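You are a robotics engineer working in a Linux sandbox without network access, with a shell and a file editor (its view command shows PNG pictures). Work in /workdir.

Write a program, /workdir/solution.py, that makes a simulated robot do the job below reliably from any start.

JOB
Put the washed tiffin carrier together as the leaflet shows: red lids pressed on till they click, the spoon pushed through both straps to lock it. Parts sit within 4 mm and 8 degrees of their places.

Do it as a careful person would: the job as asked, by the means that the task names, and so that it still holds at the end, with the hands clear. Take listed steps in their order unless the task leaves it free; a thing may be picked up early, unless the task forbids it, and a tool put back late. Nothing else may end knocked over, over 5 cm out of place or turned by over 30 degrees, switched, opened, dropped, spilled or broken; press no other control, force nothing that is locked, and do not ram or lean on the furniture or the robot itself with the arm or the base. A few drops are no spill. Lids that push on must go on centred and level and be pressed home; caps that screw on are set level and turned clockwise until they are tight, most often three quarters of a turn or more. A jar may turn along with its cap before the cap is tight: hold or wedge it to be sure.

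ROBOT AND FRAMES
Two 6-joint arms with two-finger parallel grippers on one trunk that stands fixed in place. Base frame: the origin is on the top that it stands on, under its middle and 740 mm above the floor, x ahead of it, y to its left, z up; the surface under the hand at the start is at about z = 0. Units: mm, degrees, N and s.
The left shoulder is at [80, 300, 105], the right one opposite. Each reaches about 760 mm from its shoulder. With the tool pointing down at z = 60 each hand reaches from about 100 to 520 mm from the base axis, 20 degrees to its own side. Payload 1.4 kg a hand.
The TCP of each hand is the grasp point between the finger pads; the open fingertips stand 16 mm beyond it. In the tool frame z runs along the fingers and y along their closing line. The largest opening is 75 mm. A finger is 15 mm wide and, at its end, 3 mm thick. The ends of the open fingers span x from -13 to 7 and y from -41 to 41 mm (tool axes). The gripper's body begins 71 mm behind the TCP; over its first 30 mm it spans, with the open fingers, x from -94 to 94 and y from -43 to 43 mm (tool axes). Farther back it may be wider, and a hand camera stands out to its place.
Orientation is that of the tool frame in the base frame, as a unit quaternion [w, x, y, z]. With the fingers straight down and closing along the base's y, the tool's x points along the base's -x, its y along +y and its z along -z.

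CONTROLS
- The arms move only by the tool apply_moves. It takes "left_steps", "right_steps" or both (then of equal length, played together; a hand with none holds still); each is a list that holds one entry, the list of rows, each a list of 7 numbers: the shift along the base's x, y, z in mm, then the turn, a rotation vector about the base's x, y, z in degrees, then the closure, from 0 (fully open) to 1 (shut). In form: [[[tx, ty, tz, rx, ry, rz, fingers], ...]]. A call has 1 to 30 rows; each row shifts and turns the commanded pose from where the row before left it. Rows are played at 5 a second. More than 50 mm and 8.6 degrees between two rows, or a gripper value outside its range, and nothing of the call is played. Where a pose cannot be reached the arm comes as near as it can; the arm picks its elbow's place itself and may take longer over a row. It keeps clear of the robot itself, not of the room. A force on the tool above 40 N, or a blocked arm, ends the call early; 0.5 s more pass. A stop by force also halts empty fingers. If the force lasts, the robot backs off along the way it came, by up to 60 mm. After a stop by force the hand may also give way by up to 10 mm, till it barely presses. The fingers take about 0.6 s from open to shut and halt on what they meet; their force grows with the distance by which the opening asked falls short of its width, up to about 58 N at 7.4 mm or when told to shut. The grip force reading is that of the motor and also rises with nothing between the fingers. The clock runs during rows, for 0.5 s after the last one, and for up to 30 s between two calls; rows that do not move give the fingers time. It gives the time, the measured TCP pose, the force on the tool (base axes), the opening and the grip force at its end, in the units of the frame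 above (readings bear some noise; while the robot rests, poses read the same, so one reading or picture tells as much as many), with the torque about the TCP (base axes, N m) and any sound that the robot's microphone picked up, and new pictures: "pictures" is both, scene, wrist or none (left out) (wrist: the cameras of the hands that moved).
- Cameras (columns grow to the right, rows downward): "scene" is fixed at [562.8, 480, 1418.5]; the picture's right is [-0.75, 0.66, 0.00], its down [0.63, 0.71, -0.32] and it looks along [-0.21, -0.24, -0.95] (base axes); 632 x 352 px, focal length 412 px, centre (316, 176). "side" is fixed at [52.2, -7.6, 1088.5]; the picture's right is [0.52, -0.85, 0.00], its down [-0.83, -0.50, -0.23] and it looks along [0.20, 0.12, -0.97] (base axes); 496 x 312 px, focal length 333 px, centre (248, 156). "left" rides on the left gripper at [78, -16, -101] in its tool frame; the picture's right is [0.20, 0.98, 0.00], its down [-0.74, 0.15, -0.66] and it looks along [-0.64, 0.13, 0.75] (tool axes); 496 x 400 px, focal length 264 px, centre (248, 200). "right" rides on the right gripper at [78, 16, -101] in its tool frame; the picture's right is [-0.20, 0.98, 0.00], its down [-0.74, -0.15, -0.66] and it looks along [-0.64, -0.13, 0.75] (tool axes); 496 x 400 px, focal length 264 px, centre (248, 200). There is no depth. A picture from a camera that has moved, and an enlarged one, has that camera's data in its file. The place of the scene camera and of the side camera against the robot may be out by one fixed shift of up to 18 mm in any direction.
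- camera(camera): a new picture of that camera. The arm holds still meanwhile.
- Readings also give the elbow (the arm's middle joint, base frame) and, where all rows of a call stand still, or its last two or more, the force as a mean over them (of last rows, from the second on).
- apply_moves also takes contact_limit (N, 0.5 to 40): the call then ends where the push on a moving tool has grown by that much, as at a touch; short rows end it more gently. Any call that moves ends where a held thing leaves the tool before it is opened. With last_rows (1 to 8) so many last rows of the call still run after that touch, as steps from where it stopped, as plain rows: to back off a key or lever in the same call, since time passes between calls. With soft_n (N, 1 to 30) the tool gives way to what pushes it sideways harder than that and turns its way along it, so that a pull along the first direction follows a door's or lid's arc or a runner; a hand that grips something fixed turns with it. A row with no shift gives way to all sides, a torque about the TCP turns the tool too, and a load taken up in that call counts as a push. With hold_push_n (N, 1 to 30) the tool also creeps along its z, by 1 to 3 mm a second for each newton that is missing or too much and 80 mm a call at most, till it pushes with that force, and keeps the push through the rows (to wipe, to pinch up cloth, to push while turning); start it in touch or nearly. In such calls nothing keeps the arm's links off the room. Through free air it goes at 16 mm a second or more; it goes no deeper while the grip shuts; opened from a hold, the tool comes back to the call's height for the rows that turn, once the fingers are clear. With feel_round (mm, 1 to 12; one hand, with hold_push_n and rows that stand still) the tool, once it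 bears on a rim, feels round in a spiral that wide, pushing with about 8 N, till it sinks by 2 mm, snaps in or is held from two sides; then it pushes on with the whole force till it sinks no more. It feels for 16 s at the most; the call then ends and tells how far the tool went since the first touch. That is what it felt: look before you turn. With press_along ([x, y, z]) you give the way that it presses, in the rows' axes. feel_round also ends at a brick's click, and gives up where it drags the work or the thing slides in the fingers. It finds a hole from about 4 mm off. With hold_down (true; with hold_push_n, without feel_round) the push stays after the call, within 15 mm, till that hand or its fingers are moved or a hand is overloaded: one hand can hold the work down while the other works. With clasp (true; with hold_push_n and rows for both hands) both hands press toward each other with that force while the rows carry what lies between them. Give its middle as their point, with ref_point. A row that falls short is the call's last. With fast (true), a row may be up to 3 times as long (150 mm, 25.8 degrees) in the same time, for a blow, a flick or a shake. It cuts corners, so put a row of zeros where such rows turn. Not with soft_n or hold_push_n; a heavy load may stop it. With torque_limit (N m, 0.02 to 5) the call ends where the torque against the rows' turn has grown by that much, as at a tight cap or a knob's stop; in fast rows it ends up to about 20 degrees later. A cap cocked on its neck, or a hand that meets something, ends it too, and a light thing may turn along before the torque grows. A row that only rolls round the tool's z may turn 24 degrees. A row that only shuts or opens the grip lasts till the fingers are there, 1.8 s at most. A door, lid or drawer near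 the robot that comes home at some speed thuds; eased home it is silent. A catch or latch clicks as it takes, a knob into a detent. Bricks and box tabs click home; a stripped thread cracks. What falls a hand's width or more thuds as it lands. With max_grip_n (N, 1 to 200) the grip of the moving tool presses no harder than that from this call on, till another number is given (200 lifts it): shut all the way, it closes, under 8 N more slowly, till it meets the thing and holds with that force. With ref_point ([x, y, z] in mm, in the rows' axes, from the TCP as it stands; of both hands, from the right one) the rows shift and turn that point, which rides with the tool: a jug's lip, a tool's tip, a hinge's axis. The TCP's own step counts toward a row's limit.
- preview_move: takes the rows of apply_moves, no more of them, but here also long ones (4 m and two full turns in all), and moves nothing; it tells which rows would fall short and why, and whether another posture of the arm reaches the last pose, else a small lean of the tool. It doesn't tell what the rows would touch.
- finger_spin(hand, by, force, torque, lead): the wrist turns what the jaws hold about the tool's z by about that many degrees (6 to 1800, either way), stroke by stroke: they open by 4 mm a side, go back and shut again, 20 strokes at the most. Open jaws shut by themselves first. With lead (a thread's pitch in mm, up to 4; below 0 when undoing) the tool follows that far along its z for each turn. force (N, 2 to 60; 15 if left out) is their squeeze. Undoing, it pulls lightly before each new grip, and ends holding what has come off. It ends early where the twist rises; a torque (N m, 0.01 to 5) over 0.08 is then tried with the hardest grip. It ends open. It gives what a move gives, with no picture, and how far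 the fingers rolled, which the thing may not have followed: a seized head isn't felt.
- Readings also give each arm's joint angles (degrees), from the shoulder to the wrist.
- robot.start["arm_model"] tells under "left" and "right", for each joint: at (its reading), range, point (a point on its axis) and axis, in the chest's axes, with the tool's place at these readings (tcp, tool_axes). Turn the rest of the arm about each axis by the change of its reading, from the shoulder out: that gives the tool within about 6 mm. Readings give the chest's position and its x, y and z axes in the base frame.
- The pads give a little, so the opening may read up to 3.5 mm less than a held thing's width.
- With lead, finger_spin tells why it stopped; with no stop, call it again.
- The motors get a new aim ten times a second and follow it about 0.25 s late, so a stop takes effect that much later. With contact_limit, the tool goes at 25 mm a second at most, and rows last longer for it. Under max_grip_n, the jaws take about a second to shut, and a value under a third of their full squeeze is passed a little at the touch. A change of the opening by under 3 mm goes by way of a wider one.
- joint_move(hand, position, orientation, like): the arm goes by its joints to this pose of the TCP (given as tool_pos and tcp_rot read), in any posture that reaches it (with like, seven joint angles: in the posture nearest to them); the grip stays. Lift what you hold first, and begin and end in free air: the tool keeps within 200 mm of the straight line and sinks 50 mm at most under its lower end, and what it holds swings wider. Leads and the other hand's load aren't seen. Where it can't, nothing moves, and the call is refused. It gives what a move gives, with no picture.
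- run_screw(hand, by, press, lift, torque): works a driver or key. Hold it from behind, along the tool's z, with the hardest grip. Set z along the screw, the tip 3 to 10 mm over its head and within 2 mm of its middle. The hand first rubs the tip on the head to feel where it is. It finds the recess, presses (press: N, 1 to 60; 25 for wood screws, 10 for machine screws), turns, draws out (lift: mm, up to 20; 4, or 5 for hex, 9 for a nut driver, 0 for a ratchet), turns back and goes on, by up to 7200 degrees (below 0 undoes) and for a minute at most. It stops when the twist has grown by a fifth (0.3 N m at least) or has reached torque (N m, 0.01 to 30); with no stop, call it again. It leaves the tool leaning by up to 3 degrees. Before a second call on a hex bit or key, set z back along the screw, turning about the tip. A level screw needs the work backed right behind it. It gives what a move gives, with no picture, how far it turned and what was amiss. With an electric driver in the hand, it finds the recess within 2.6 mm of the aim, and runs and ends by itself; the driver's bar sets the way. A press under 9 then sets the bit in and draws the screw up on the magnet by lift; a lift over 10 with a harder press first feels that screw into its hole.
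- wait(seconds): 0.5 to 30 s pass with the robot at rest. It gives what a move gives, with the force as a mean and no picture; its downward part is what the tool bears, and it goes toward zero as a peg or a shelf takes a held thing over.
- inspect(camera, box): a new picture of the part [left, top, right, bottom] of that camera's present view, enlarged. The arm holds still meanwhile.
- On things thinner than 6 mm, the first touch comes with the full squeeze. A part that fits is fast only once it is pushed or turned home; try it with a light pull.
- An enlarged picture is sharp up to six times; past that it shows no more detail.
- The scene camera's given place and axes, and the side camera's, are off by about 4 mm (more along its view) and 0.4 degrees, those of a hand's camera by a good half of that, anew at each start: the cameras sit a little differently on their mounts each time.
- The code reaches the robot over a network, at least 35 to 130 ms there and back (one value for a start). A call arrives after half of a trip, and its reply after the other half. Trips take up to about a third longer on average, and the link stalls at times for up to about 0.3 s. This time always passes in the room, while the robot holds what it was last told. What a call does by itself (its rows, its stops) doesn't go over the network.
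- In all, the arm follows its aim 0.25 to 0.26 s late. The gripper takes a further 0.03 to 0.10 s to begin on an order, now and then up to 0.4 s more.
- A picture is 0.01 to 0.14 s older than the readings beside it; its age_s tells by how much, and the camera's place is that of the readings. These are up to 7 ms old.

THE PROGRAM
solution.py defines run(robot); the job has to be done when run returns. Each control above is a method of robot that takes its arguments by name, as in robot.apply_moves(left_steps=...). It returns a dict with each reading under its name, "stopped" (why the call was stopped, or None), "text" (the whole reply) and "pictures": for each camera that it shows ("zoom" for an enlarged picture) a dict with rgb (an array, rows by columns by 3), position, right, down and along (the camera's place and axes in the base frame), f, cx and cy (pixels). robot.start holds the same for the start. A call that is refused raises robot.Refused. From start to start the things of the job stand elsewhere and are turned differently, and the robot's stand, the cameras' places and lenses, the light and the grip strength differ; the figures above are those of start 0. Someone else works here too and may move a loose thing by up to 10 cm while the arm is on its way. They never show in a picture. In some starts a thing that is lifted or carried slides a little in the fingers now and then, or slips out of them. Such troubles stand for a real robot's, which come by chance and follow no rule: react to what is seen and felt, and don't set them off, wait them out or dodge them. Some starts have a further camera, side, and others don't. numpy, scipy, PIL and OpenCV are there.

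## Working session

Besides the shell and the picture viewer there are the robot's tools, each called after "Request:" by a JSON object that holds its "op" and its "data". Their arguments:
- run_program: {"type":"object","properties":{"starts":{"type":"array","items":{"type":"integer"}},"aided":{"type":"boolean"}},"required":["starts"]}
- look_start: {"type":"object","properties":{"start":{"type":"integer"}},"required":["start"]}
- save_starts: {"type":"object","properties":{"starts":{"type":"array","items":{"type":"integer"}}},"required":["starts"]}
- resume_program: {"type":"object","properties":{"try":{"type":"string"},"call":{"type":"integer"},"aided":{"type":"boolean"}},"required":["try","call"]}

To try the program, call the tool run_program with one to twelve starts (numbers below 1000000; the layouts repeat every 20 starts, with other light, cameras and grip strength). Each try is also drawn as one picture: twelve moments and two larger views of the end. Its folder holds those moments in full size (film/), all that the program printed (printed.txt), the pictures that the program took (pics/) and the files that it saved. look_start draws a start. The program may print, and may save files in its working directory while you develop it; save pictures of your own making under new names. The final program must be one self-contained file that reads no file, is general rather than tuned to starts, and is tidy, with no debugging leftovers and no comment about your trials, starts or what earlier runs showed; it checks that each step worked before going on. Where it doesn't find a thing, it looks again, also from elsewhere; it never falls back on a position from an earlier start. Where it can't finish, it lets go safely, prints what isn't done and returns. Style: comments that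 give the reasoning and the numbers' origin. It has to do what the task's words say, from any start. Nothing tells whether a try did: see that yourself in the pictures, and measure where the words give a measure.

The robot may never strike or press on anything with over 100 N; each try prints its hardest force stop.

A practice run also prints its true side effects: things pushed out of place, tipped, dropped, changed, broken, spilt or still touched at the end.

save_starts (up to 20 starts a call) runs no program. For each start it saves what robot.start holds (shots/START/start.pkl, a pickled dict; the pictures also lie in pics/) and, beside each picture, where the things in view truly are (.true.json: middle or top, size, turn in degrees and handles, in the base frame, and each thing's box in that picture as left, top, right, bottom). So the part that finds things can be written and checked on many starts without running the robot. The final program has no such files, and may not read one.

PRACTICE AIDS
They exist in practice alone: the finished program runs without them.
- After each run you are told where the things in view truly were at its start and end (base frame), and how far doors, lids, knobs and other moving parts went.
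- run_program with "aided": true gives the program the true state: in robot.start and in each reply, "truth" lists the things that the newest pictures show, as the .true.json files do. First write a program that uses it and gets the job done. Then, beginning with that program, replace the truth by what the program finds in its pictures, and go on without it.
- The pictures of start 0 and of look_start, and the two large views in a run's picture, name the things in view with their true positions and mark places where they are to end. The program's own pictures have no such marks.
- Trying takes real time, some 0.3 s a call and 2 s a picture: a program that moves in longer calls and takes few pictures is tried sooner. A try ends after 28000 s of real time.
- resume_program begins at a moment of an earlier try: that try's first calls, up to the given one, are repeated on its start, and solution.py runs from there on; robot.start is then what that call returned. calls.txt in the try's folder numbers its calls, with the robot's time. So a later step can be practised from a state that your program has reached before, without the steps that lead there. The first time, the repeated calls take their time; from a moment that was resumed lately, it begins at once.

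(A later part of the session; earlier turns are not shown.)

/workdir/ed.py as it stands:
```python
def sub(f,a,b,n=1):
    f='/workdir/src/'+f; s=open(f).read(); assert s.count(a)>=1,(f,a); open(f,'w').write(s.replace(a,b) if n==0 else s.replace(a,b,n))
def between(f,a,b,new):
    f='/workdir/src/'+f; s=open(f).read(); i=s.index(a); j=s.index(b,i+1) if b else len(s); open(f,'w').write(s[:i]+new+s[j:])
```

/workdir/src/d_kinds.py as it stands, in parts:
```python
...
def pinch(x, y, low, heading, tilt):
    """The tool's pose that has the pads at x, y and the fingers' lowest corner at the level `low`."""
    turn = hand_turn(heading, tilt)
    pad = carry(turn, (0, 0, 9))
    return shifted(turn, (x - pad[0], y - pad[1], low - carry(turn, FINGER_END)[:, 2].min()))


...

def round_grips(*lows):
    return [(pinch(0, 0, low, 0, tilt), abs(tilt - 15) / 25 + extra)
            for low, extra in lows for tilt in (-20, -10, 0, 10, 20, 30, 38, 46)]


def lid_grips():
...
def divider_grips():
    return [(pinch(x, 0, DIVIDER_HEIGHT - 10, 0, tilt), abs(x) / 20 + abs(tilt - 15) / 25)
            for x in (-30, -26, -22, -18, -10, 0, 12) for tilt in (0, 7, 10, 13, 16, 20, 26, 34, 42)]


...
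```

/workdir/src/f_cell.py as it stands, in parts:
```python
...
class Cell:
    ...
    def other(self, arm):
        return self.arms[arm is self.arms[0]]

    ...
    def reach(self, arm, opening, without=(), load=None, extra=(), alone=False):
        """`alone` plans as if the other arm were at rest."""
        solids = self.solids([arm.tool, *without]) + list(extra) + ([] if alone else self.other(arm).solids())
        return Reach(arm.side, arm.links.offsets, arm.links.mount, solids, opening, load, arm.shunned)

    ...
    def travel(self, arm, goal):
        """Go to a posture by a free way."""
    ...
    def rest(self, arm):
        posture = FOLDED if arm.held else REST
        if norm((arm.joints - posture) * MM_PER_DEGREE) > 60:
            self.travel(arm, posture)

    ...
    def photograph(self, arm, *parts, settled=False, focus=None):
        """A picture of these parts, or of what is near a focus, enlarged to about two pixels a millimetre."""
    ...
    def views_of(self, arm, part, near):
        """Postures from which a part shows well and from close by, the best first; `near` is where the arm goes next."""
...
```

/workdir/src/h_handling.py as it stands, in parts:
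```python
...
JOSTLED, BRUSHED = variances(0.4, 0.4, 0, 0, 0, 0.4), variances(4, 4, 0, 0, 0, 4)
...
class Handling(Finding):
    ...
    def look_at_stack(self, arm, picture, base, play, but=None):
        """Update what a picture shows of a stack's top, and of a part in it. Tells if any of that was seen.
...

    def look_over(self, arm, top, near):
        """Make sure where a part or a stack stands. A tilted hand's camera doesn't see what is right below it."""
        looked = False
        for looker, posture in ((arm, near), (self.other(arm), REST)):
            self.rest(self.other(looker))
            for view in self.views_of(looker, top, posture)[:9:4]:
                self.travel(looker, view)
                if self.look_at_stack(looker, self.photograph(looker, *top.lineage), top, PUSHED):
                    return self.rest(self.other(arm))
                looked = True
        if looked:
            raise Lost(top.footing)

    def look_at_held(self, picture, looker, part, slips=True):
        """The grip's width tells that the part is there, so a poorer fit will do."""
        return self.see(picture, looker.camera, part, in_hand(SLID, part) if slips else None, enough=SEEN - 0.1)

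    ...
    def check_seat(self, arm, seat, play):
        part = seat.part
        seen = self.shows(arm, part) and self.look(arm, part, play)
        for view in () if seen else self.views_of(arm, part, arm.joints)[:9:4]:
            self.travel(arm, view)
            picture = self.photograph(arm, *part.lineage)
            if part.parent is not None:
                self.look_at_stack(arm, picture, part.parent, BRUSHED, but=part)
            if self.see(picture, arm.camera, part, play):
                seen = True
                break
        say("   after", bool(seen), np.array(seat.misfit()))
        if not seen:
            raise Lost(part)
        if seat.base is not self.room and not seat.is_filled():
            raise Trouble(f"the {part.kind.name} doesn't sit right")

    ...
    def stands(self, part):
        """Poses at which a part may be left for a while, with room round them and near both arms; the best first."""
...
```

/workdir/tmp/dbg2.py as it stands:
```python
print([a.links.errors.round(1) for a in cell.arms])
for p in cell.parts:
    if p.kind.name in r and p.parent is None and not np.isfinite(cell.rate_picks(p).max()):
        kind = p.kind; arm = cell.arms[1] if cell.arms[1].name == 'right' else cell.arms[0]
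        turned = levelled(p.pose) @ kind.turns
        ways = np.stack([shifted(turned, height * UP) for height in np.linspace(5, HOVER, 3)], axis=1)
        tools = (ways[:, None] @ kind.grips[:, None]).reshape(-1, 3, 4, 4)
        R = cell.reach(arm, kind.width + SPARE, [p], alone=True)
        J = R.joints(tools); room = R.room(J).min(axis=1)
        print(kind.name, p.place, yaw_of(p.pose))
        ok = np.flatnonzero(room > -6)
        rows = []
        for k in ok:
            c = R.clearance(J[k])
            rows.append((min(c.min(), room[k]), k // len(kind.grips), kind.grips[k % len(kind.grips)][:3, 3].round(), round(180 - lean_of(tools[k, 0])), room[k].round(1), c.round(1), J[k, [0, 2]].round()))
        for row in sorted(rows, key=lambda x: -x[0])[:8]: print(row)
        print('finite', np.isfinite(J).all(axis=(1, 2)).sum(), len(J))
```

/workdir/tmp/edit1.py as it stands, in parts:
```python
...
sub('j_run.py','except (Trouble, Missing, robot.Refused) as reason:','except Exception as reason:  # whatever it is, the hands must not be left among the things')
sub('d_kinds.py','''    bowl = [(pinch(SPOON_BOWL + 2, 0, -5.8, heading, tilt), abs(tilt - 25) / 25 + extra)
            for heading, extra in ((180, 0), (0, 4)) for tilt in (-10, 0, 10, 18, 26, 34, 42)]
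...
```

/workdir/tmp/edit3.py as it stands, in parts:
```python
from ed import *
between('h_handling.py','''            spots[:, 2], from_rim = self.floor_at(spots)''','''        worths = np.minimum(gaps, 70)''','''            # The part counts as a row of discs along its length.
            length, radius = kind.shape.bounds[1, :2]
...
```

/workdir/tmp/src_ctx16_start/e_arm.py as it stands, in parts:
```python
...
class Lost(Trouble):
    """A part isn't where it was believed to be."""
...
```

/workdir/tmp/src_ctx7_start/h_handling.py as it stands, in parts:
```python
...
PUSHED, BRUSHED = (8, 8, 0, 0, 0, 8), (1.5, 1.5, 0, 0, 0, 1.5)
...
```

```bash
cd /workdir && grep -H "found red lid" runs/0*_start10/log.txt runs/0*_start30/log.txt runs/0*_start70/log.txt runs/0*_start50/log.txt 2>/dev/null | cut -c1-150; grep -h "fetch red lid" runs/032_start70/log.txt | cut -c1-160; grep -n "KEEP_OUT" -B1 -A6 src/b_shapes1.py | head -60; grep -n "def room_shape" -A28 src/b_shapes1.py
```

```text
runs/021_start30/log.txt:[12 10s] found red lid [ 649. -124.   -0.] 0 0.99
runs/021_start30/log.txt:[12 10s] found red lid [ 328. -372.   -0.] 0 0.99
runs/021_start30/log.txt:[12 10s] found red lid [317. -13.   4.] 0 0.99
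runs/021_start30/log.txt:[12 10s] found red lid [475. 103.  -0.] 0 0.97
runs/025_start30/log.txt:[12 10s] found red lid [ 649. -124.   -0.] 0 0.99
runs/025_start30/log.txt:[12 10s] found red lid [ 328. -372.   -0.] 0 0.99
runs/025_start30/log.txt:[12 10s] found red lid [317. -14.   4.] 0 0.99
runs/025_start30/log.txt:[12 10s] found red lid [475. 103.  -0.] 0 0.97
runs/032_start70/log.txt:[12 10s] found red lid [ 329. -365.   -0.] 0 1.0
runs/032_start70/log.txt:[12 10s] found red lid [318.  -4.   4.] 0 0.99
runs/032_start70/log.txt:[12 10s] found red lid [ 654. -116.   -0.] 0 0.99
runs/032_start70/log.txt:[12 10s] found red lid [477. 112.  -0.] 0 0.96
runs/034_start70/log.txt:[12 10s] found red lid [ 330. -365.   -0.] 0 1.0
runs/034_start70/log.txt:[12 10s] found red lid [318.  -4.   4.] 0 0.99
runs/034_start70/log.txt:[12 10s] found red lid [ 654. -116.   -0.] 0 0.99
runs/034_start70/log.txt:[12 10s] found red lid [478. 113.  -0.] 0 0.96
runs/027_start50/log.txt:[12 10s] found red lid [ 329. -364.   -0.] 0 0.99
runs/027_start50/log.txt:[12 10s] found red lid [318.  -4.   4.] 0 0.98
runs/027_start50/log.txt:[12 10s] found red lid [ 653. -116.   -0.] 0 0.98
runs/027_start50/log.txt:[12 10s] found red lid [478. 112.  -0.] 0 0.95
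[237 329s] fetch red lid left lack 0.0 seat [ 1.03 -2.64] [314.61  -6.21   4.07] tilt 38.00000000000003 [-5.42 -1.15 19.42]
[280 392s] fetch red lid left lack 0.0 seat [ 0.76 -3.09] [474.33 110.8    0.03] tilt 20.000000000000057 [-2.06 -2.29 19.93]
[888 1133s] fetch red lid right lack 7.319266286050736 seat [ 3.28 -4.04] [ 648.27 -119.49   -0.  ] tilt 46.0 [-4.33 -4.81 18.65]
[930 1185s] fetch red lid left lack 0.0 seat [ 3.28 -4.05] [349.99 -40.01   4.  ] tilt 38.00000000000003 [-1.71  5.27 19.42]
[977 1246s] fetch red lid right lack 6.150246504876236 seat [ 2.71 -3.44] [ 324.01 -367.51   -0.  ] tilt 46.0 [-6.47  0.   18.65]
[1014 1293s] fetch red lid left lack 0.0 seat [ 2.72 -3.44] [350. -40.   4.] tilt 20.00000000000003 [ 0.32  3.06 19.93]
207-# The robot refuses moves that, by its readings, come within this margin of its pole or the arms' feet.
208:KEEP_OUT_MARGIN = 16.0
209:KEEP_OUT = [Rod((0, 0, 60), (-110, 0, 540), 20)] + [
210-    solid for side in BOTH for solid in (Hull(corners((35, 82), (201 * side, 399 * side), (0, 42))),
211-                                         Tube(44, 0, 85, roof=True, at=(60, 300 * side)))]
212-
213-
214-def stand_solids():
215-    """The robot's camera pole, which leans back, and the arms' feet, in the base frame."""
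198:def room_shape():
199-    far = 2000
200-    shape = Shape(Hull(np.vstack([LEAFLET, LEAFLET * (1, 1, 0) + (10, 0, 0)]), -0.15))
201-    shape.box((-far, far), (-far, far), (-100, 0)).box((WALL_AHEAD, far), (-far, far), (0, far))
202-    for side in BOTH:
203-        shape.box((-far, far), (side * WALL_ASIDE, side * far), (0, far))
204-    return shape
205-
206-
207-# The robot refuses moves that, by its readings, come within this margin of its pole or the arms' feet.
208-KEEP_OUT_MARGIN = 16.0
209-KEEP_OUT = [Rod((0, 0, 60), (-110, 0, 540), 20)] + [
210-    solid for side in BOTH for solid in (Hull(corners((35, 82), (201 * side, 399 * side), (0, 42))),
211-                                         Tube(44, 0, 85, roof=True, at=(60, 300 * side)))]
212-
213-
214-def stand_solids():
215-    """The robot's camera pole, which leans back, and the arms' feet, in the base frame."""
216-    solids = [Tube(52, 0, 40, roof=True), Rod((0, 0, 0), (0, 0, 100), 40), Rod((0, 0, 60), (-110, 0, 540), 28)]
217-    for side in BOTH:
218-        solids += [Hull(corners((24, 96), (side * 200, side * 400), (0, 20))),
219-                   Tube(45, 0, 60, roof=True, at=(60, side * 300))]
220-    return solids
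```

```bash
cd /workdir && cat src/f_cell.py
```

```text
# ======================================================================================
# Moving and looking
# ======================================================================================

CLUTTER = 64.0  # a hand on its way stays above this level, in case a thing has been moved unseen
FIT_FLOOR = variances(0.15, 0.15, 0.15, 0.06, 0.06, 0.06)  # the shapes are no truer than this
SEEN = 0.62  # a part counts as seen if this share of its outline lies on edges
IN_VIEW = 0.3  # a picture that shows less of a part's outline can't tell that it has moved
PUSHED = variances(8, 8, 0, 0, 0, 8)  # how far a part may have been pushed along the table unseen


class Cell:
    """The robot and what it believes of the things around it."""

    def __init__(self, robot):
        self.robot, self.belief = robot, Belief()
        self.arms = [Arm(name, self.belief, robot.start) for name in SIDE]
        self.parts, self.trays, self.room, self.stand = [], [], None, stand_solids()
        self.lenses = {name: Picture(data) for name, data in robot.start["pictures"].items()}
        self.heard, self.hazards = "", []
        for arm in self.arms:
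            self.see_fingers(arm, self.lenses[arm.name])

    def other(self, arm):
        return self.arms[arm is self.arms[0]]

    def note(self, reply):
        for arm in self.arms:
            arm.note(reply)
        self.heard += f" {reply.get('heard') or ''}"

    # ---- what is in the way

    def solids(self, without=()):
        """The room and the parts, save those that ride on the given nodes."""
        room = [Placed(solid, thing.pose) for thing in [self.room, *self.trays] if thing for solid in thing.shape.solids]
        parts = [part.solid for part in self.parts if not any(part.rides_on(node) for node in without)]
        return self.stand + room + parts + self.hazards

    def reach(self, arm, opening, without=(), load=None, extra=(), alone=False):
        """`alone` plans as if the other arm were at rest."""
        solids = self.solids([arm.tool, *without]) + list(extra) + ([] if alone else self.other(arm).solids())
        return Reach(arm.side, arm.links.offsets, arm.links.mount, solids, opening, load, arm.shunned)

    def reach_on_the_way(self, arm, alone=False):
        load = None
        if arm.held:
            load = np.column_stack([carry(arm.held.local, arm.held.kind.balls[:, :3]), arm.held.kind.balls[:, 3]])
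        return self.reach(arm, max(arm.width, arm.opening), load=load, alone=alone)

    # ---- moving

    def play(self, arm, postures, **options):
        """Command these postures one after the other, a row each. Returns what went amiss, if anything did."""
        closure = float(np.clip(1 - arm.opening / WIDE_OPEN, 0, 1))
        # What a row asks beyond a joint's limit is dropped without a word, and the rows after it would be off.
        postures = np.clip(postures, JOINT_LOW + (0.3, 0.3, -4, 0.3, 0.3, 0.3), JOINT_HIGH - 0.3)
        tools = tool_pose(arm.side, np.array([arm.aim, *postures]))
        turns = rotation_vector(tools[1:, :3, :3] @ np.swapaxes(tools[:-1, :3, :3], 1, 2))
        rows = [[*step, closure] for step in np.hstack([np.diff(tools[:, :3, 3], axis=0), turns]).round(4).tolist()]
        for first in range(0, len(rows), 30):
            try:
                reply = self.robot.apply_moves(**{f"{arm.name}_steps": [rows[first:first + 30]]}, **options)
            except self.robot.Refused as refusal:
                raise Trouble(f"the robot refused a move: {refusal}")
            self.note(reply)
            stopped = reply["stopped"] or next((key for key in reply if "out of reach" in key), None)
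            amiss = stopped or next((key for key in reply if "leant on" in key), None)
            # After a stop the rows count from where the arm is.
            arm.aim = arm.joints if stopped else postures[:first + 30][-1]
            if stopped and arm.held:
                self.pause()  # if the part has slipped out, the fingers need a moment to show it
            self.check_holds()
            if amiss:
                arm.shunned.append(arm.joints)
                return amiss

    def pause(self):
        self.note(self.robot.wait(seconds=0.5))
        self.check_holds()

    def check_holds(self):
        for arm in self.arms:
            if arm.held and not arm.held.kind.fills(arm.width):
                part, arm.held = arm.held, None
                self.belief.hand_over(part, None)
                raise Lost(part)

    def set_opening(self, arm, opening):
        arm.opening = min(opening, WIDE_OPEN)
        self.play(arm, [arm.aim, arm.aim])

    def travel(self, arm, goal):
        """Go to a posture by a free way."""
        if norm((goal - arm.joints) * MM_PER_DEGREE) < 15:
            return
        reach = self.reach_on_the_way(arm)
        reach.obstacles = Obstacles(reach.obstacles.solids + [Hull(corners((-2e3, 2e3), (-2e3, 2e3), (-9, CLUTTER - ROOMY)))])
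        way = reach.route(arm.joints, goal)
        if way is None:
            raise Trouble(f"no free way for the {arm.name} arm")
        postures, arm.sag = [], np.zeros(6)  # what the joints give is another in each posture
        for a, b in zip(way, way[1:]):
            # Rows stay well under 50 mm and 8.6 degrees, and are shorter where there is little room.
            # They are halved at either end, and a row of rest follows, lest the trailing arm cut the corner.
            joints = np.linspace(a, b, 11)
            pace = np.clip(reach.clearance(joints[1:-1]).mean() / ROOMY, 0.3, 0.8 if arm.held else 1.0)
            tools = tool_pose(arm.side, joints)
            steps = inverse(tools[:-1]) @ tools[1:]
            count = int(10 * max(norm(steps[:, :3, 3]).max() / 44, norm(rotation_vector(steps)).max() / 7.8) / pace) + 1
            shares = np.append(np.arange(count) + 0.5, [count, count]) / count
            postures += list(a + shares[:, None] * (b - a))
        ended = self.play(arm, postures)
        if ended:
            raise Trouble(f"the {arm.name} arm was stopped on its way: {ended}")
        # The rows are steps, so an error in the reckoning of the aim would stay. In free air the joints trail
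        # their aim by their friction, give or take 4 mm in all; the more is left over, the surer it is an error.
        excess = arm.aim - arm.joints - STICKING * np.clip(postures[-1] - postures[-min(len(postures), 4)], -1, 1)
        arm.aim = arm.aim - np.interp(arm.swing(excess), (4, 8), (0.25, 1)) * excess

    def rest(self, arm):
        posture = FOLDED if arm.held else REST
        if norm((arm.joints - posture) * MM_PER_DEGREE) > 60:
            self.travel(arm, posture)

    def glide(self, arm, tool, point=(0, 0, 0), slack=0.3, **options):
        """Make a short move toward a true pose of the tool, so that above all `point` gets to its place.

        The wrist's joints stick most, and each of their jerks throws the tool a millimetre off. So
        they stay as they are while they are right within `slack` degrees, and the three big joints
        make up for that. Each joint is aimed ahead by its friction; what is then left is taken for sag.
        """
        exact = arm.joints_to(tool)
        if joint_room(exact) < -4:
            raise Trouble(f"the {arm.name} arm can't reach that far")
        start = arm.joints
        moving = np.abs(exact - start) > [0, 0, 0, slack, slack, slack]
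        goal = np.where(moving, exact, start)
        places = carry(tool_pose(arm.side, np.vstack([exact, goal + np.eye(4, 6, -1)])), [point])[:, 0]
        goal[:3] += np.linalg.solve((places[2:] - places[1]).T, places[0] - places[1])
        ahead = np.clip((goal - start) * [0.25, 0.25, 0.25, 9, 9, 9], -STICKING, STICKING)
        step = step_between(*tool_pose(arm.side, np.array([start, goal])))
        count = int(max(norm(step[:3]) / 8, norm(step[3:]) / 4)) + 1
        ended = self.play(arm, list(np.linspace(start, goal, count + 1)[1:] + ahead + arm.sag), **options)
        if not ended and norm(arm.force) < 16:
            sag = arm.sag + 0.4 * moving * (goal - arm.joints)
            arm.sag = sag * MOST_SAG / max(arm.swing(sag), MOST_SAG)
        return ended

    def settle(self, arm, tool, tolerance, point=(0, 0, 0), slack=0.5, tries=6):
        """Glide till a point of the tool is within the tolerance of its place; its height counts half."""
        misses = []
        while True:
            shift, turn = arm.miss(tool, point)
            misses.append(norm(shift * (1, 1, 0.5)))
            if len(misses) > tries or (misses[-1] < tolerance and norm(turn) < 1.6 * slack):
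                break
            ended = self.glide(arm, tool, point, slack)
            if ended:
                raise Trouble(f"the {arm.name} hand was stopped: {ended}")
        if min(misses) > tolerance + 2:
            raise Trouble(f"the {arm.name} hand doesn't get to where it is sent")

    # ---- looking

    def snap(self, name, box=None):
        if box is None:
            return Picture(self.robot.camera(camera=name)["pictures"][name])
        return Picture(self.robot.inspect(camera=name, box=[int(side) for side in box])["pictures"]["zoom"])

    def photograph(self, arm, *parts, settled=False, focus=None):
        """A picture of these parts, or of what is near a focus, enlarged to about two pixels a millimetre."""
        if not settled:
            self.pause()
        lens, size = self.lenses[arm.name], np.array(self.lenses[arm.name].rgb.shape[1::-1])
        points = np.vstack([carry(part.pose, part.shape.points[::5]) for part in parts])
        if focus is not None:
            points = np.vstack([focus, points[norm(points - focus) < 125]])
        points = carry(inverse(arm.camera.pose), points)
        distance = max(points[:, 2].min(), 50)
        doubt = max(np.sqrt(np.trace(self.belief.doubt(part, arm.camera)[:3, :3])) for part in parts)
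        low, high = np.clip(bounds_of(lens.pixels(points), (12 + 2 * doubt) * lens.f / distance), 0, size)
        share = max(((high - low) / size).max(), lens.f / distance / 2.2)
        if share > 0.75:
            return self.snap(arm.name)
        corner = np.clip((low + high - share * size) / 2, 0, size * (1 - share))
        return self.snap(arm.name, [*corner, *(corner + share * size)])

    def blockers(self, camera, part):
        """The solids that may stand between a camera and a part, in the camera's axes."""
        solids = self.stand + [other.solid for other in self.parts if other is not part]
        if self.room and part is not self.room:
            solids.append(Placed(self.room.shape.solids[0], self.room.pose))  # the leaflet
        for arm in self.arms:
            solids += arm.fingers() + [Placed(RAIL, arm.tool.pose)] if camera.rides_on(arm.camera) else arm.solids()
        low, high = np.array([solid.bounds for solid in solids]).transpose(1, 0, 2)
        ends = carry(part.pose, bounds_of(part.shape.points))
        near = segment_gap((low + high) / 2, camera.place, ends.mean(axis=0)) < (norm(high - low) + norm(ends[1] - ends[0])) / 2
        back = inverse(camera.pose)
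        return [(solid, back) for solid, chosen in zip(solids, near) if chosen]

    def see_fingers(self, arm, picture):
        """The fingers' outline tells how the camera sits on its mount."""
        guess, doubt = self.belief.relative(arm.tool, arm.camera)[0], self.belief.doubt(arm.tool, arm.camera) + FIT_FLOOR
        fit = fit_pose(picture, finger_edges(arm.width, arm.side), guess, doubt)
        if fit and fit.support > 0.45:
            self.belief.learn(arm.tool, arm.camera, fit.in_camera, fit.information, doubt)

    def see(self, picture, camera, part, play=None, loose=None, enough=SEEN):
        """Fit a part in a picture and learn from it. Returns the fit, or None if the part isn't there.

        If it doesn't fit well where it should be, it (or `loose`, on which it rides) may have
        shifted by `play`, a covariance in that one's axes.
        """
        def holds(fit, support):
            return bool(fit) and fit.support >= support and fit.surprise < 30

        (guess, sway), blockers = self.belief.relative(part, camera), self.blockers(camera, part)
        doubt = self.belief.doubt(part, camera) + FIT_FLOOR
        fit = fit_pose(picture, part.shape, guess, doubt, blockers)
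        if play is not None and not (holds(fit, 0.85) and fit.surprise < 10) and self.in_view(picture, camera, part) > IN_VIEW:
            sway = sway[:, (loose or part).slot]
            more = doubt + sway @ play @ sway.T
            wider = fit_pose(picture, part.shape, guess, more, blockers)
            # With this much freedom an outline always finds more to lie on, so it has to fit clearly better.
            to_beat = fit.score + (0.15 if holds(fit, enough) else 0.09) if fit else 0.0
            if holds(wider, max(enough + 0.03, SEEN)) and wider.count >= 45 and wider.score > to_beat:
                self.belief.loosen(loose or part, play)
                fit, doubt = wider, more
        if not holds(fit, enough):
            return None
        self.belief.learn(part, camera, fit.in_camera, fit.information, doubt)
        part.confirmed = True
        return fit

    def viewpoints(self, arm, spot, distances=(210, 290, 400), slopes=(20, 35, 50, 65, 80), askance=False):
        """Free postures from which the hand's camera has a spot in view, just beyond the fingertips or beside what they hold."""
        tools = []
        for heading, slope, aside in itertools.product(range(0, 360, 20), slopes, (0, -24, 24) if arm.held or askance else [0]):
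            # The camera looks 41 degrees ahead of the fingers; they leave its view free up to 8 degrees short of that.
            turn = hand_turn(heading + aside, 69 - slope)
            sight = rotation((0, 0, heading)) @ rotation((0, slope, 0)) @ [1, 0, 0]
            tools += [shifted(turn, spot - distance * sight - (turn @ arm.camera.local)[:3, 3]) for distance in distances]
        reach = self.reach_on_the_way(arm)
        tools = np.array(tools)
        tools = tools[(tools[:, 2, 3] > CLUTTER + 25) & (reach.room(reach.joints(tools)) > 6)]
        joints = reach.joints(tools)
        return joints[reach.clearance(joints) > 26]

    def in_view(self, picture, camera, part):
        """The share of a part's outline that a picture should show."""
        in_camera = self.belief.relative(part, camera)[0]
        shown = Outline(picture, part.shape, in_camera, self.blockers(camera, part)).count
        return shown / max(len(part.shape.edges_seen_from(inverse(in_camera)[:3, 3])[0]), 1)

    def sights(self, arm, part, views):
        """For each posture: the share of a part that the hand's camera would see, and the camera's place in the part's axes."""
        shares, eyes, present = [], [], arm.joints
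        for joints in views:
            arm.links.set_joints(joints)
            shares.append(self.in_view(self.lenses[arm.name], arm.camera, part))
            eyes.append(carry(inverse(part.pose), arm.camera.place))
        arm.links.set_joints(present)
        return np.array(shares), np.reshape(eyes, (-1, 3))

    def views_of(self, arm, part, near):
        """Postures from which a part shows well and from close by, the best first; `near` is where the arm goes next."""
        tool, reach = tool_pose(arm.side, near), self.reach_on_the_way(arm)
        back = unit(tool[:3, 0] * (1, 1, 0))
        views = joints_for(arm.side, np.array([shifted(tool, far * back + up * UP)
                                               for far in (50, 100, 160) for up in (-30, 0, 40)]))
        views = views[reach.room(views) > 2]
        views = np.vstack([views[reach.clearance(views) > 20], self.viewpoints(arm, carry(part.pose, (0, 0, part.kind.height / 2)))])
        views = views[np.argsort(norm((views - near) * MM_PER_DEGREE))[:60]]
        shares, eyes = self.sights(arm, part, views)
        worths = np.minimum(shares, 0.75) - norm((views - near) * MM_PER_DEGREE) / 3000 - norm(eyes) / 2000
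        return views[[k for k in np.argsort(-worths) if shares[k] > 0.2]]

    def calibrate(self, arm, marks):
        """Look from very different postures at the first of these parts that allows it, and at what stands round it."""
        choices = [(mark, self.viewpoints(arm, carry(mark.pose, (0, 0, 60)), (270, 350, 430))) for mark in marks]
        mark, views = max(choices, key=lambda choice: min(len(choice[1]), 8))
        if not len(views):
            raise Trouble(f"the {arm.name} hand gets no view of the things")
        taken = [views[np.argmin(norm((views - np.median(views, axis=0)) * MM_PER_DEGREE))]]
        # Should the part have been moved since the survey, that mustn't be taken for an error of the cameras.
        self.belief.loosen(mark, variances(20, 20, 0, 0, 0, 10))
        sightings = 0
        for attempt in range(7):
            self.travel(arm, taken[-1])
            self.pause()
            picture = self.snap(arm.name)
            if self.see(picture, arm.camera, mark, PUSHED):
                sightings += 1
                for part in self.parts if sightings > 1 else ():
                    near = part.kind.radius and norm(part.place - arm.camera.place) < 450
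                    if part is not mark and near and self.in_view(picture, arm.camera, part) > 0.7:
                        self.see(picture, arm.camera, part, PUSHED, enough=0.7)
            if sightings == 4 or attempt - sightings >= 2:
                break
            taken.append(views[np.argmax(norm(views[:, None] - taken).min(axis=1))])
        if sightings < 2:
            raise Lost(mark)
```

```bash
cd /workdir && export OMP_NUM_THREADS=1 && PYTHONPATH=. python3 - <<'E'
from ed import *
sub('d_kinds.py','''def round_grips(*lows):
    return [(pinch(0, 0, low, 0, tilt), abs(tilt - 15) / 25 + extra)
            for low, extra in lows for tilt in (-20, -10, 0, 10, 20, 30, 38, 46)]
''','''def round_grips(*lows):
    """The last, very flat one is for parts at the end of the arm's reach."""
    return [(pinch(0, 0, low, 0, tilt), abs(tilt - 15) / 25 + extra + 9 * (tilt > 46))
            for low, extra in lows for tilt in (-20, -10, 0, 10, 20, 30, 38, 46, 54)]
''')
sub('d_kinds.py','''    return [(pinch(x, 0, DIVIDER_HEIGHT - 10, 0, tilt), abs(x) / 20 + abs(tilt - 15) / 25)
            for x in (-30, -26, -22, -18, -10, 0, 12) for tilt in (0, 7, 10, 13, 16, 20, 26, 34, 42)]
''','''    return [(pinch(x, 0, DIVIDER_HEIGHT - 10, 0, tilt), abs(x) / 20 + abs(tilt - 15) / 25 + 9 * (tilt > 42))
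            for x in (-30, -26, -22, -18, -10, 0, 12) for tilt in (0, 7, 10, 13, 16, 20, 26, 34, 42, 50)]
''')
E
(DBG=../dbg2.py python3 fuzz.py 122 143 > tmp/f1.txt 2>&1 & DBG=../dbg2.py python3 fuzz.py 130 123 > tmp/f2.txt 2>&1; wait); uniq -c tmp/f1.txt | tail -32 | cut -c1-220; uniq -c tmp/f2.txt | tail -32 | cut -c1-220
```

```text
      1    shove red lid [340.   2.   4.] -> [366. -45.   4.]
      1    TROUBLE the red lid isn't where it was
      1    REFIND red lid
      1    shove red lid [ 322. -164.    4.] -> [ 284. -120.    4.]
      1    TROUBLE the red lid isn't where it was
      1    REFIND red lid
      1    shove pot [ 377. -380.    0.] -> [ 436. -370.    0.]
      1    TROUBLE the pot isn't where it was
      1    REFIND pot
      1 SEED 122 DONE calls 886 cpu 41
      1    move frame left 1.7 [250. 140.   0.] 30.0 22
      1    shove pot [ 57. -89.   0.] -> [ 126. -100.    0.]
      1    TROUBLE the pot isn't where it was
      1    REFIND pot
      1    shove pot [ 579. -146.    0.] -> [ 634. -189.    0.]
      1    TROUBLE the pot isn't where it was
      1    REFIND pot
      1    shove handle [ 336. -362.    0.] -> [ 384. -395.    0.]
      1    TROUBLE the handle isn't where it was
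      1    REFIND handle
      1 SEED 143 DONE calls 915 cpu 73
      1    shove frame [229. 152.   0.] -> [194. 158.   0.]
      1    shove red lid [ 355. -208.    4.] -> [ 288. -275.    4.]
      1    TROUBLE the red lid isn't where it was
      1    REFIND red lid
      1    shove pot [ 494. -279.    4.] -> [ 468. -255.    4.]
      1    TROUBLE the pot isn't where it was
      1    REFIND pot
      1    TROUBLE the spoon isn't where it was
      1    REFIND spoon
      1    TROUBLE the spoon isn't where it was
      1    REFIND spoon
      1    TROUBLE the spoon isn't where it was
      1    REFIND spoon
      1    TROUBLE the spoon isn't where it was
      1    REFIND spoon
      1    TROUBLE the spoon isn't where it was
      1    REFIND spoon
      1    TROUBLE the spoon isn't where it was
      1    REFIND spoon
      1    TROUBLE the spoon isn't where it was
      1    REFIND spoon
      1    TROUBLE the spoon isn't where it was
      1    REFIND spoon
      1    TROUBLE the spoon isn't where it was
      1    REFIND spoon
      1    TROUBLE the spoon isn't where it was
      1    REFIND spoon
      1    TROUBLE the spoon isn't where it was
      1    REFIND spoon
      1    TROUBLE the spoon isn't where it was
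      1 SEED 123 FAILED the spoon isn't where it was calls 2132 cpu 102
      1 [array([-0.5, -0.2,  0.6,  0.6,  1.3,  1.3, -1.9,  1.6, -0.9, -0.2,  0. ]), array([-0.8,  0.6, -0.3,  3. ,  0.2,  3.4, -2. , -0.9,  1. , -1.1,  0.4])]
```

```bash
cd /workdir && export OMP_NUM_THREADS=1; grep SEED tmp/f2.txt; cat src/g_finding.py; (V=1 timeout 70 python3 -u fuzz.py 123 > tmp/f3.txt 2>&1); grep -n "fetch spoon" -A22 tmp/f3.txt | head -60
```

```text
SEED 130 FAILED no hand gets a good hold on the red lid calls 676 cpu 31
SEED 123 FAILED the spoon isn't where it was calls 2132 cpu 102

# A find must show some likeness to its kind; more if any small ring or straight edge resembles it.
LIKE = {POT: 0.72, SPOON: 0.78, HANDLE: 0.62}
# Large things are looked for first: a tin's well looks much like a pot, and so does a red lid.
GROUPS = ((YELLOW_TRAY,), (CREAM_TRAY,), (FRAME, TWO_WELL_TIN, GROOVED_TIN, FLAT_LID, KNOB_LID),
          (POT_LID, LONG_DIVIDER, SHORT_DIVIDER, HANDLE), (POT, SPOON))
# Outward turns of an arm, times its bearings (upright, stretched up, folded), in which it may wait for a survey.
STANDBY = np.array([(-out, *bearing) for out in (0, 45, 90, -30)
                    for bearing in (REST[1:], (-10, 50, -30, 90, 90), (-10, 50, -30, 90, -90), FOLDED[1:])])
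FIXTURES = {LONG_DIVIDER: HOLDER, SHORT_DIVIDER: HOLDER, SPOON: RESTS}


def far_or_near(in_camera):
    """The doubt of a thing's pose along the line of sight, from a camera whose height is off by about 12 mm."""
    sight = np.append(unit(inverse(in_camera)[:3, 3]), [0, 0, 0])
    return 12 ** 2 * np.outer(sight, sight)


class Finding(Cell):
    """The cell with its ways to find things of which it doesn't know where they are."""

    def __init__(self, robot):
        super().__init__(robot)
        # The fixed cameras may be out by a shift of up to 18 mm, and by 4 mm and 0.4 degrees more.
        self.posts = {name: self.belief.add(Node(None, lens.frame), 11, 11, 12, 0.4, 0.4, 0.4)
                      for name, lens in self.lenses.items() if name not in SIDE}
        self.missing, self.mirages = [], []

    def floor_at(self, spots):
        """The level of the table or tray at these spots, and how far they are from a tray's rim."""
        inside = np.max([(tray.shape.bounds[1, :2] - np.abs(carry(inverse(tray.pose), spots)[..., :2])).min(axis=-1)
                         for tray in self.trays], axis=0)
        return TRAY_FLOOR * (inside > 0), np.abs(inside - 2) - 2

    def overlook(self, camera, pictures, area):
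        """The plan view from a camera, and a node for the axes of that view."""
        for picture in pictures:
            picture.frame = camera.pose
        view = plan_view(pictures, area)
        return view, Node(camera, inverse(camera.pose) @ view.frame)

    def scan(self, name, spots):
        """A fixed camera's plan view of these spots, from pictures enlarged to nearly a pixel a millimetre."""
        lens, camera = self.snap(name), self.posts[name]
        seen, size = carry(inverse(camera.pose), spots), np.array([lens.width, lens.height])
        pixels, pictures = lens.pixels(seen), [lens]
        pixels = pixels[lens.inside(pixels, 0)]
        if len(pixels):
            tile = size * np.clip(lens.f / np.median(seen[:, 2]) / 0.9, 1 / 6, 1)
            low, high = bounds_of(pixels, 8)
            counts = np.ceil((high - low) / tile / 0.95).astype(int)
            for step in np.ndindex(*counts):
                share = np.where(counts > 1, step / np.maximum(counts - 1, 1), 0.5)
                corner = np.clip(low + (high - low - tile) * share, 0, size - tile)
                if ((pixels > corner) & (pixels < corner + tile)).all(axis=1).mean() > 0.006:
                    pictures.append(self.snap(name, [*corner, *(corner + tile)]))
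        return self.overlook(camera, pictures, bounds_of(spots[:, :2], 20))

    def judge(self, view, camera, kind, place):
        """Fit a thing of this kind near a place, if most of it would show."""
        part, back = Part(kind, None, place), inverse(view.frame)
        if self.in_view(view, camera, part) < 0.55:
            return None
        if kind.circle and kind.period:
            part.local = max((place @ upright(0, 0, 0, yaw) for yaw in range(0, kind.period, 6)),
                             key=lambda turned: Outline(view, kind.shape, back @ turned).lie(view, 2.5))
        doubt = variances(2.5, 2.5, 3 if kind is SPOON else 1, 0.4, 0.4, 3 if kind.period else 0.1) + far_or_near(back @ part.pose)
        return fit_pose(view, kind.shape, back @ part.pose, doubt, self.blockers(camera, part), 600)

    def detect(self, view, camera, kinds):
        """The best finds of these kinds (each as often as it is listed), as kinds and fits.

        Two things can't stand in one place, so the better of two such finds rules the other out.
        """
        standing = [(part.kind, part.pose) for part in (self.parts if self.room else self.trays) if part.parent is None and part.kind.radius]
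        finds = []
        for kind in dict.fromkeys(kinds):
            own, fits = view.only(kind.colour), []
            for place in likely_places(own, kind, TRAY_FLOOR / 2 + (kind is SPOON) * SPOON_REST):
                if self.room:
                    place[2, 3] += self.floor_at(place[:3, 3])[0] - TRAY_FLOOR / 2
                walled = self.room and (self.room.solid.distance(carry(place, [30 * UP]))[0] < 10
                                        or (inverse(self.room.pose) @ place)[0, 3] < TABLE_EDGE + 20)
                refuted = any(other is kind and norm(place[:2, 3] - at.place[:2]) < 20 for other, at in self.mirages)
                if len(fits) < kinds.count(kind) + (11 if kind.circle else 6) and not (
                        walled or refuted or any(overlap(kind, place, *other) for other in standing)):
                    fits += filter(None, [self.judge(own, camera, kind, place)])
            # Each feature has to show: but for its bowl, the spoon looks like any straight rim.
            finds += [(kind, fit) for fit in fits if fit.likeness > LIKE.get(kind, 0.56)
                      and all((fit.labels == label).sum() >= 20 for label in set(kind.plan_labels))]
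        wanted, result = list(kinds), []
        for kind, fit in sorted(finds, key=lambda find: -find[1].likeness):
            if kind in wanted and not any(overlap(kind, view.frame @ fit.in_camera, *other) for other in standing):
                wanted.remove(kind)
                standing.append((kind, view.frame @ fit.in_camera))
                result.append((kind, fit))
        return result

    def enter_find(self, part, camera, fit):
        """Believe a part to stand on the table where a fit has it."""
        place = camera.pose @ fit.in_camera
        floor = self.floor_at(place[:3, 3])[0] if self.room else 0.0
        on_rests = part.kind is SPOON
        self.belief.reset(part, None, upright(*place[:2, 3], floor + on_rests * SPOON_REST, yaw_of(place)),
                          100, 100, 5 if on_rests else 0.2, 0.1, 0.1, 30 if part.kind.period else 0.1)
        # Such a small picture tells the direction well, but the distance hardly at all.
        noise = variances(1, 1, 1, 2, 2, 1) + 4 * far_or_near(fit.in_camera)
        self.belief.assume(part, camera, fit.in_camera, np.linalg.solve(np.eye(6) + fit.information @ noise, fit.information))

    def take_in(self, view, camera):
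        """Look for the missing parts in a plan view; the trays first, since they tell where the room is."""
        for group in GROUPS:
            kinds = [part.kind for part in self.missing if part.kind in group]
            for kind, fit in self.detect(view, camera, kinds) if self.room or group in GROUPS[:2] else ():
                part = next(part for part in self.missing if part.kind is kind)
                self.enter_find(part, camera, fit)
                self.missing.remove(part)
                self.hazards = [] if kind is FRAME else self.hazards
                self.parts += [other for other in self.everything if other.rides_on(part) and self.room]
                self.trays += [part] * (not self.room)
                view.frame = camera.pose
                say("found", kind.name, part.place.round(), round(yaw_of(part.pose)), round(fit.likeness, 2))
            if len(self.trays) == 2 and not self.room:
                yellow, cream = self.trays
                yaw = np.mean([wrapped(yaw_of(tray.pose), 90) for tray in self.trays])
                corner = upright(*(yellow.place + cream.place) / 2, yaw) @ pose(-BETWEEN_TRAYS)
                self.room = Part(ROOM, yellow, inverse(yellow.pose) @ corner)

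    def stand_by(self, camera, spots, weights):
        """Take the arms to where they hide least of these spots from a camera. Returns which spots show."""
        shown = np.ones(len(spots), bool)
        for arm in self.arms:
            # A held part stays low. Turning outward has to wait till the walls are known.
            postures = STANDBY[3::4] if arm.held else STANDBY if self.room else STANDBY[:4]
            postures = postures[self.reach_on_the_way(arm).clearance(postures) > ROOMY]
            present, hidden = arm.joints, []
            for joints in (*postures, present):
                arm.links.set_joints(joints)
                hidden.append(Shape(*arm.solids()).hides(spots, camera.place))
            costs = np.array(hidden) @ weights + norm((np.vstack([postures, present]) - present) * MM_PER_DEGREE) / 500
            best = int(np.argmin(costs))
            if best < len(postures):
                self.travel(arm, postures[best])
            shown &= ~hidden[best]
        return shown

    def sweep(self, spot):
        """Look round a spot with the hand camera that gets the best view from above."""
        for arm in sorted(self.arms, key=lambda arm: (bool(arm.held), -arm.side * spot[1])):
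            self.rest(self.other(arm))
            views = self.viewpoints(arm, spot, (260, 330, 400), (50, 65, 80))
            if len(views):
                heights = (tool_pose(arm.side, views) @ arm.camera.local)[:, 2, 3]
                self.travel(arm, views[np.argmax(np.minimum(heights, 300) - norm((views - arm.joints) * MM_PER_DEGREE) / 10)])
                self.pause()
                return self.take_in(*self.overlook(arm.camera, [self.snap(arm.name)] * 2, bounds_of(spot[None, :2], 200)))

    def search(self, near=None, hands=True):
        """Search for the missing parts on the whole table, or round a place.

        Each fixed camera looks twice, the second time at what the arms hid. Then the hands' cameras look.
        """
        spots = np.array([(x, y, 20.0) for x in np.arange(*TABLE[:, 0], 20) for y in np.arange(*TABLE[:, 1], 20)])
        if near is not None:
            spots = spots[norm((spots - near)[:, :2]) < 200]
        likely = np.exp(-(norm((spots - ((330, 0, 0) if near is None else near))[:, :2]) / (520 if near is None else 130)) ** 4)
        for name, camera in self.posts.items():
            weights = likely
            for _ in range(3 if near is None else 2):
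                if self.missing and weights.max() > 0.3:
                    weights = np.where(self.stand_by(camera, spots, weights), 0.1 * weights, weights)
                    self.take_in(*self.scan(name, spots))
        if hands and self.room:
            likely = likely * (self.room.solid.distance(spots) > 15)
            while self.missing and likely.max() > 0.5:
                spot = spots[np.argmax(likely)]
                likely = likely * (norm(spots - spot) > (150 if near is None else 95))
                self.sweep(spot)

    def survey(self, kinds):
        """Find the room and all the things in it."""
        self.missing = [self.belief.add(Part(kind, None, np.eye(4)), *np.zeros(6)) for kind in kinds]
        self.everything = self.missing + [self.belief.add(Part(FIXTURES[part.kind], part, np.eye(4)), *np.zeros(6))
                                          for part in self.missing if part.kind in FIXTURES]
        for arm in self.arms:
            self.rest(arm)
        self.search(hands=False)
        if not self.room:
            raise Trouble("the trays aren't seen")

    def leave_fixtures(self, part):
        for other in self.everything:
            if other.parent is part and other.kind in FIXTURES.values():
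                self.belief.hand_over(other, None)

    def refind(self, part):
        """Search for a part that isn't where it was believed to be; what stands on it has gone with it."""
        for arm in self.arms:
            self.rest(arm)
        self.leave_fixtures(part)
        self.belief.hand_over(part, None)
        if not part.confirmed:
            self.mirages.append((part.kind, Node(self.room, inverse(self.room.pose) @ part.pose)))
        if part.kind is FRAME:  # it is tall, and may be anywhere within 10 cm
            self.hazards = [Placed(Hull(corners((-150, 150), (-150, 150), (0, STRAP_TOP))), upright(*part.place))]
        self.parts = [other for other in self.parts if not other.rides_on(part)]
        self.missing.append(part)
        self.search(part.place)

    def known(self, kind):
        """The parts of a kind that stand on the table, after a search if none is known."""
        for attempt in range(3):
            parts = [part for part in self.parts if part.kind is kind and part.parent is None]
            if parts:
                return parts
            if attempt:
                self.mirages = []  # a close look may have been wrong to rule a place out
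            if attempt < 2:
                self.search()
        raise Missing(f"the {kind.name} isn't found")
180:   fetch spoon left lack 3.3 seat [7.72 -inf] [235. -90.  14.] tilt 26.0 [78.55  0.   11.65]
181-   move spoon right 0.0 [255. -15.  11.] 180.0 2
182-   PICK right spoon
183-   PLACE right spoon
184-      way 0 0 -2.6
185-      after True [0. 0. 0. 0.]
186:   fetch spoon left lack 0.0 seat [7.72 -inf] [255. -15.  11.] tilt 18.0 [79.72  0.   11.58]
187-   PICK left spoon
188-   PLACE left spoon
189-      way 0 0 12.0
190-      way 0 0 12.0
191-   watch 34 1.3
192-      enter 156.2 0 False [148.56   1.77   0.25   0.5 ] [148.56  -1.07   1.41   0.11   0.23  -0.5 ]
193-      enter 22.9 0 False [15.01  1.98  0.15  0.1 ] [15.01  0.09  1.98 -0.15 -0.01  0.1 ]
194-      after False [-0.  0.  0.  0.]
195-   TROUBLE the spoon isn't where it was
196-   REFIND spoon
197:   fetch spoon left lack 3.3 seat [7.72 -inf] [205.57 161.41 168.  ] tilt 26.0 [78.55  0.   11.65]
198-   move spoon left 0.0 [377.86  21.7   11.  ] 50.0 8
199-   PICK left spoon
200-   PLACE left spoon
201-      way 0 0 4.5
202-      after True [0. 0. 0. 0.]
203:   fetch spoon left lack 0.0 seat [7.72 -inf] [377.86  21.7   11.  ] tilt 18.0 [79.72  0.   11.58]
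204-   PICK left spoon
205-   PLACE left spoon
206-      way 0 0 12.0
207-      way 0 0 12.0
208-   watch 34 1.3
209-      enter 156.2 0 False [148.56   1.53   0.35   0.44] [148.56  -0.94   1.21  -0.     0.35  -0.44]
210-      enter 22.9 0 False [14.98  1.99  0.17  0.11] [14.98  0.14  1.99 -0.16 -0.02  0.11]
211-      after False [-0.  0.  0.  0.]
212-   TROUBLE the spoon isn't where it was
213-   REFIND spoon
214:   fetch spoon left lack 3.3 seat [7.72 -inf] [205.58 161.38 168.  ] tilt 26.0 [78.55  0.   11.65]
215-   move spoon left 0.0 [377.86  21.7   11.  ] 50.0 8
216-   PICK left spoon
217-   PLACE left spoon
218-      way 0 0 4.5
219-      after True [0. 0. 0. 0.]
220:   fetch spoon left lack 0.0 seat [7.72 -inf] [377.86  21.7   11.  ] tilt 18.0 [79.72  0.   11.58]
221-   PICK left spoon
222-   PLACE left spoon
223-      way 0 0 12.0
224-      way 0 0 12.0
225-   watch 34 1.3
226-      enter 156.2 0 False [147.79   2.1    0.18   0.44] [147.79  -0.54   2.03  -0.12   0.14  -0.44]
227-      enter 22.9 0 False [14.97  2.    0.16  0.11] [14.97  0.15  1.99 -0.16 -0.02  0.11]
228-      after False [0. 0. 0. 0.]
229-   TROUBLE the spoon isn't where it was
230-   REFIND spoon
231:   fetch spoon left lack 3.3 seat [7.72 -inf] [205.6  161.31 168.  ] tilt 26.0 [78.55  0.   11.65]
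232-   move spoon left 0.0 [377.86  21.7   11.  ] 50.0 8
233-   PICK left spoon
234-   PLACE left spoon
235-      way 0 0 4.5
236-      after True [0. 0. 0. 0.]
237:   fetch spoon left lack 0.0 seat [7.72 -inf] [377.86  21.7   11.  ] tilt 18.0 [79.72  0.   11.58]
238-   PICK left spoon
239-   PLACE left spoon
```

```bash
cd /workdir && export OMP_NUM_THREADS=1 && PYTHONPATH=. python3 - <<'E'
from ed import *
between('h_handling.py','    def look_over(self, arm, top, near):','    def look_at_held(','''    def lookers(self, arm, part, near):
        """Take this hand's camera to a few views of a part, and then the other one's. Yields the arm at each view."""
        for looker, posture in ((arm, near), (self.other(arm), REST)):
            self.rest(self.other(looker))
            for view in self.views_of(looker, part, posture)[:9:4]:
                self.travel(looker, view)
                yield looker

    def look_over(self, arm, top, near):
        """Make sure where a part or a stack stands. A tilted hand's camera doesn't see what is right below it."""
        looked = False
        for looker in self.lookers(arm, top, near):
            if self.look_at_stack(looker, self.photograph(looker, *top.lineage), top, PUSHED):
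                return self.rest(self.other(arm))
            looked = True
        if looked:
            raise Lost(top.footing)

''')
sub('h_handling.py','''        for view in () if seen else self.views_of(arm, part, arm.joints)[:9:4]:
            self.travel(arm, view)
            picture = self.photograph(arm, *part.lineage)
            if part.parent is not None:
                self.look_at_stack(arm, picture, part.parent, BRUSHED, but=part)
            if self.see(picture, arm.camera, part, play):
''','''        for looker in () if seen else self.lookers(arm, part, arm.joints):
            picture = self.photograph(looker, *part.lineage)
            if part.parent is not None:
                self.look_at_stack(looker, picture, part.parent, BRUSHED, but=part)
            if self.see(picture, looker.camera, part, play):
''')
E
grep -n "def look_over" -B10 -A14 src/h_handling.py; grep -A22 "SEED 130" tmp/f2.txt | cut -c1-200; grep -n "WALL_AHEAD\|LEAFLET =" src/b_shapes1.py; grep -n "def palm_shape" -A25 src/b_shapes*.py
```

```text
277-        return seen
278-
279-    def lookers(self, arm, part, near):
280-        """Take this hand's camera to a few views of a part, and then the other one's. Yields the arm at each view."""
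281-        for looker, posture in ((arm, near), (self.other(arm), REST)):
282-            self.rest(self.other(looker))
283-            for view in self.views_of(looker, part, posture)[:9:4]:
284-                self.travel(looker, view)
285-                yield looker
286-
287:    def look_over(self, arm, top, near):
288-        """Make sure where a part or a stack stands. A tilted hand's camera doesn't see what is right below it."""
289-        looked = False
290-        for looker in self.lookers(arm, top, near):
291-            if self.look_at_stack(looker, self.photograph(looker, *top.lineage), top, PUSHED):
292-                return self.rest(self.other(arm))
293-            looked = True
294-        if looked:
295-            raise Lost(top.footing)
296-
297-    def look_at_held(self, picture, looker, part, slips=True):
298-        """The grip's width tells that the part is there, so a poorer fit will do."""
299-        return self.see(picture, looker.camera, part, in_hand(SLID, part) if slips else None, enough=SEEN - 0.1)
300-
301-    def look_at_seat(self, arm, seat):
SEED 130 FAILED no hand gets a good hold on the red lid calls 676 cpu 31
[array([ 0.1,  0.5, -0.4,  0.6,  0.1,  3.1,  0.4,  0.4, -3.4, -0. , -0.3]), array([-0. , -0.9, -0.2, -3.5, -1.6,  2.9, -1.6,  2.2, -2.8,  0.3, -0.3])]
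red lid [ 648. -118.    0.] -13.999999999999998
(np.float64(-3.389895905269981), np.int64(4), array([-6.,  0., 19.]), 46, np.float64(16.0), array([-3.4, -3.4, -3.4]), array([[ 14.,  57.,  52.,  31.,  78., -17.],
       [ 14.,  58.,  38.,  44.,  78., -17.]]))
(np.float64(-4.58336677801946), np.int64(6), array([-7.,  0., 18.]), 54, np.float64(9.7), array([-4.6, 19.2, 20.7]), array([[  9.,  62.,  47.,  34.,  54., -37.],
       [  9.,  63.,  32.,  48.,  54., -37.]]))
(np.float64(-6.605453829954996), np.int64(3), array([-6.,  0., 19.]), 46, np.float64(21.8), array([-6.6, -6.6, -6.6]), array([[16., 55., 56., 28., 88., -7.],
       [16., 55., 44., 40., 88., -7.]]))
(np.float64(-7.854057462143118), np.int64(2), array([-6.,  0., 19.]), 46, np.float64(21.2), array([-7.9, -7.9, -7.9]), array([[18., 56., 56., 28., 98.,  3.],
       [18., 56., 43., 40., 98.,  3.]]))
(np.float64(-8.583366778019363), np.int64(2), array([-7.,  0., 18.]), 54, np.float64(42.8), array([-8.6, -5.3, -5.3]), array([[19., 50., 72.,  9., 99.,  2.],
       [19., 47., 65., 20., 99.,  2.]]))
(np.float64(-8.583366778019395), np.int64(4), array([-7.,  0., 18.]), 54, np.float64(39.4), array([-8.6,  4.8,  4.8]), array([[ 14.,  51.,  69.,  13.,  75., -16.],
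       [ 14.,  48.,  61.,  23.,  75., -16.]]))
(np.float64(-9.407705717531968), np.int64(1), array([-6.,  0., 19.]), 46, np.float64(14.0), array([-9.4, -8.8, -8.8]), array([[ 20.,  58.,  51.,  32., 108.,  13.],
       [ 21.,  59.,  36.,  46., 108.,  13.]]))
(np.float64(-9.621409406127242), np.int64(1), array([-7.,  0., 18.]), 54, np.float64(38.2), array([-9.6, -9. , -9. ]), array([[ 21.,  51.,  68.,  13., 110.,  11.],
       [ 21.,  49.,  60.,  24., 110.,  11.]]))
finite 12 360
   shove frame [229. 152.   0.] -> [194. 158.   0.]
   shove red lid [ 355. -208.    4.] -> [ 288. -275.    4.]
   TROUBLE the red lid isn't where it was
193:LEAFLET = np.array([(0, -210, 0), (0, 210, 0), (125, 210, 268), (125, -210, 268)], float)
194:WALL_AHEAD, WALL_ASIDE, TABLE_EDGE = 200.0, 590.0, -620.0
201:    shape.box((-far, far), (-far, far), (-100, 0)).box((WALL_AHEAD, far), (-far, far), (0, far))
src/b_shapes1.py:158:def palm_shape(side):
src/b_shapes1.py-159-    """The rail, the motors and the camera on its stalk."""
src/b_shapes1.py-160-    camera = (84, -16 * side, -110)
src/b_shapes1.py-161-    shape = Shape(RAIL).box((-94, -73), (-30, 30), (-100, -82))
src/b_shapes1.py-162-    return shape.solid(Rod((-44, 0, -110), (-44, 0, -166), 35), Rod((-20, 0, -114), camera, 6), Rod(camera, camera, 17))
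src/b_shapes1.py-163-
src/b_shapes1.py-164-
src/b_shapes1.py-165-FULL_STACK = Tube(TIN_RADIUS, 0, 147, roof=True)  # the three tins in the frame
src/b_shapes1.py-166-
src/b_shapes1.py-167-
src/b_shapes1.py-168-def holder_shape():
src/b_shapes1.py-169-    """The two cheeks between which a divider stands."""
src/b_shapes1.py-170-    return Shape().box((-20, 20), (1.8, 6), (0, 11)).box((-20, 20), (-6, -1.8), (0, 11))
src/b_shapes1.py-171-
src/b_shapes1.py-172-
src/b_shapes1.py-173-def rests_shape():
src/b_shapes1.py-174-    """The two blocks on which the spoon lies, in the spoon's axes."""
src/b_shapes1.py-175-    zs = (-SPOON_REST, -SHAFT / 2)
src/b_shapes1.py-176-    return Shape().box((-63, -57), (-15, 15), zs).box((52, 58), (-15, 15), zs)
src/b_shapes1.py-177-
src/b_shapes1.py-178-
src/b_shapes1.py-179-def tray_shape(x, y):
src/b_shapes1.py-180-    """A tray that reaches this far from its middle; its corners are rounded."""
src/b_shapes1.py-181-    shape = Shape().box((-x, x), (-y, y), (0, TRAY_FLOOR))
src/b_shapes1.py-182-    for side in BOTH:
src/b_shapes1.py-183-        for inward in (0, 3):
```

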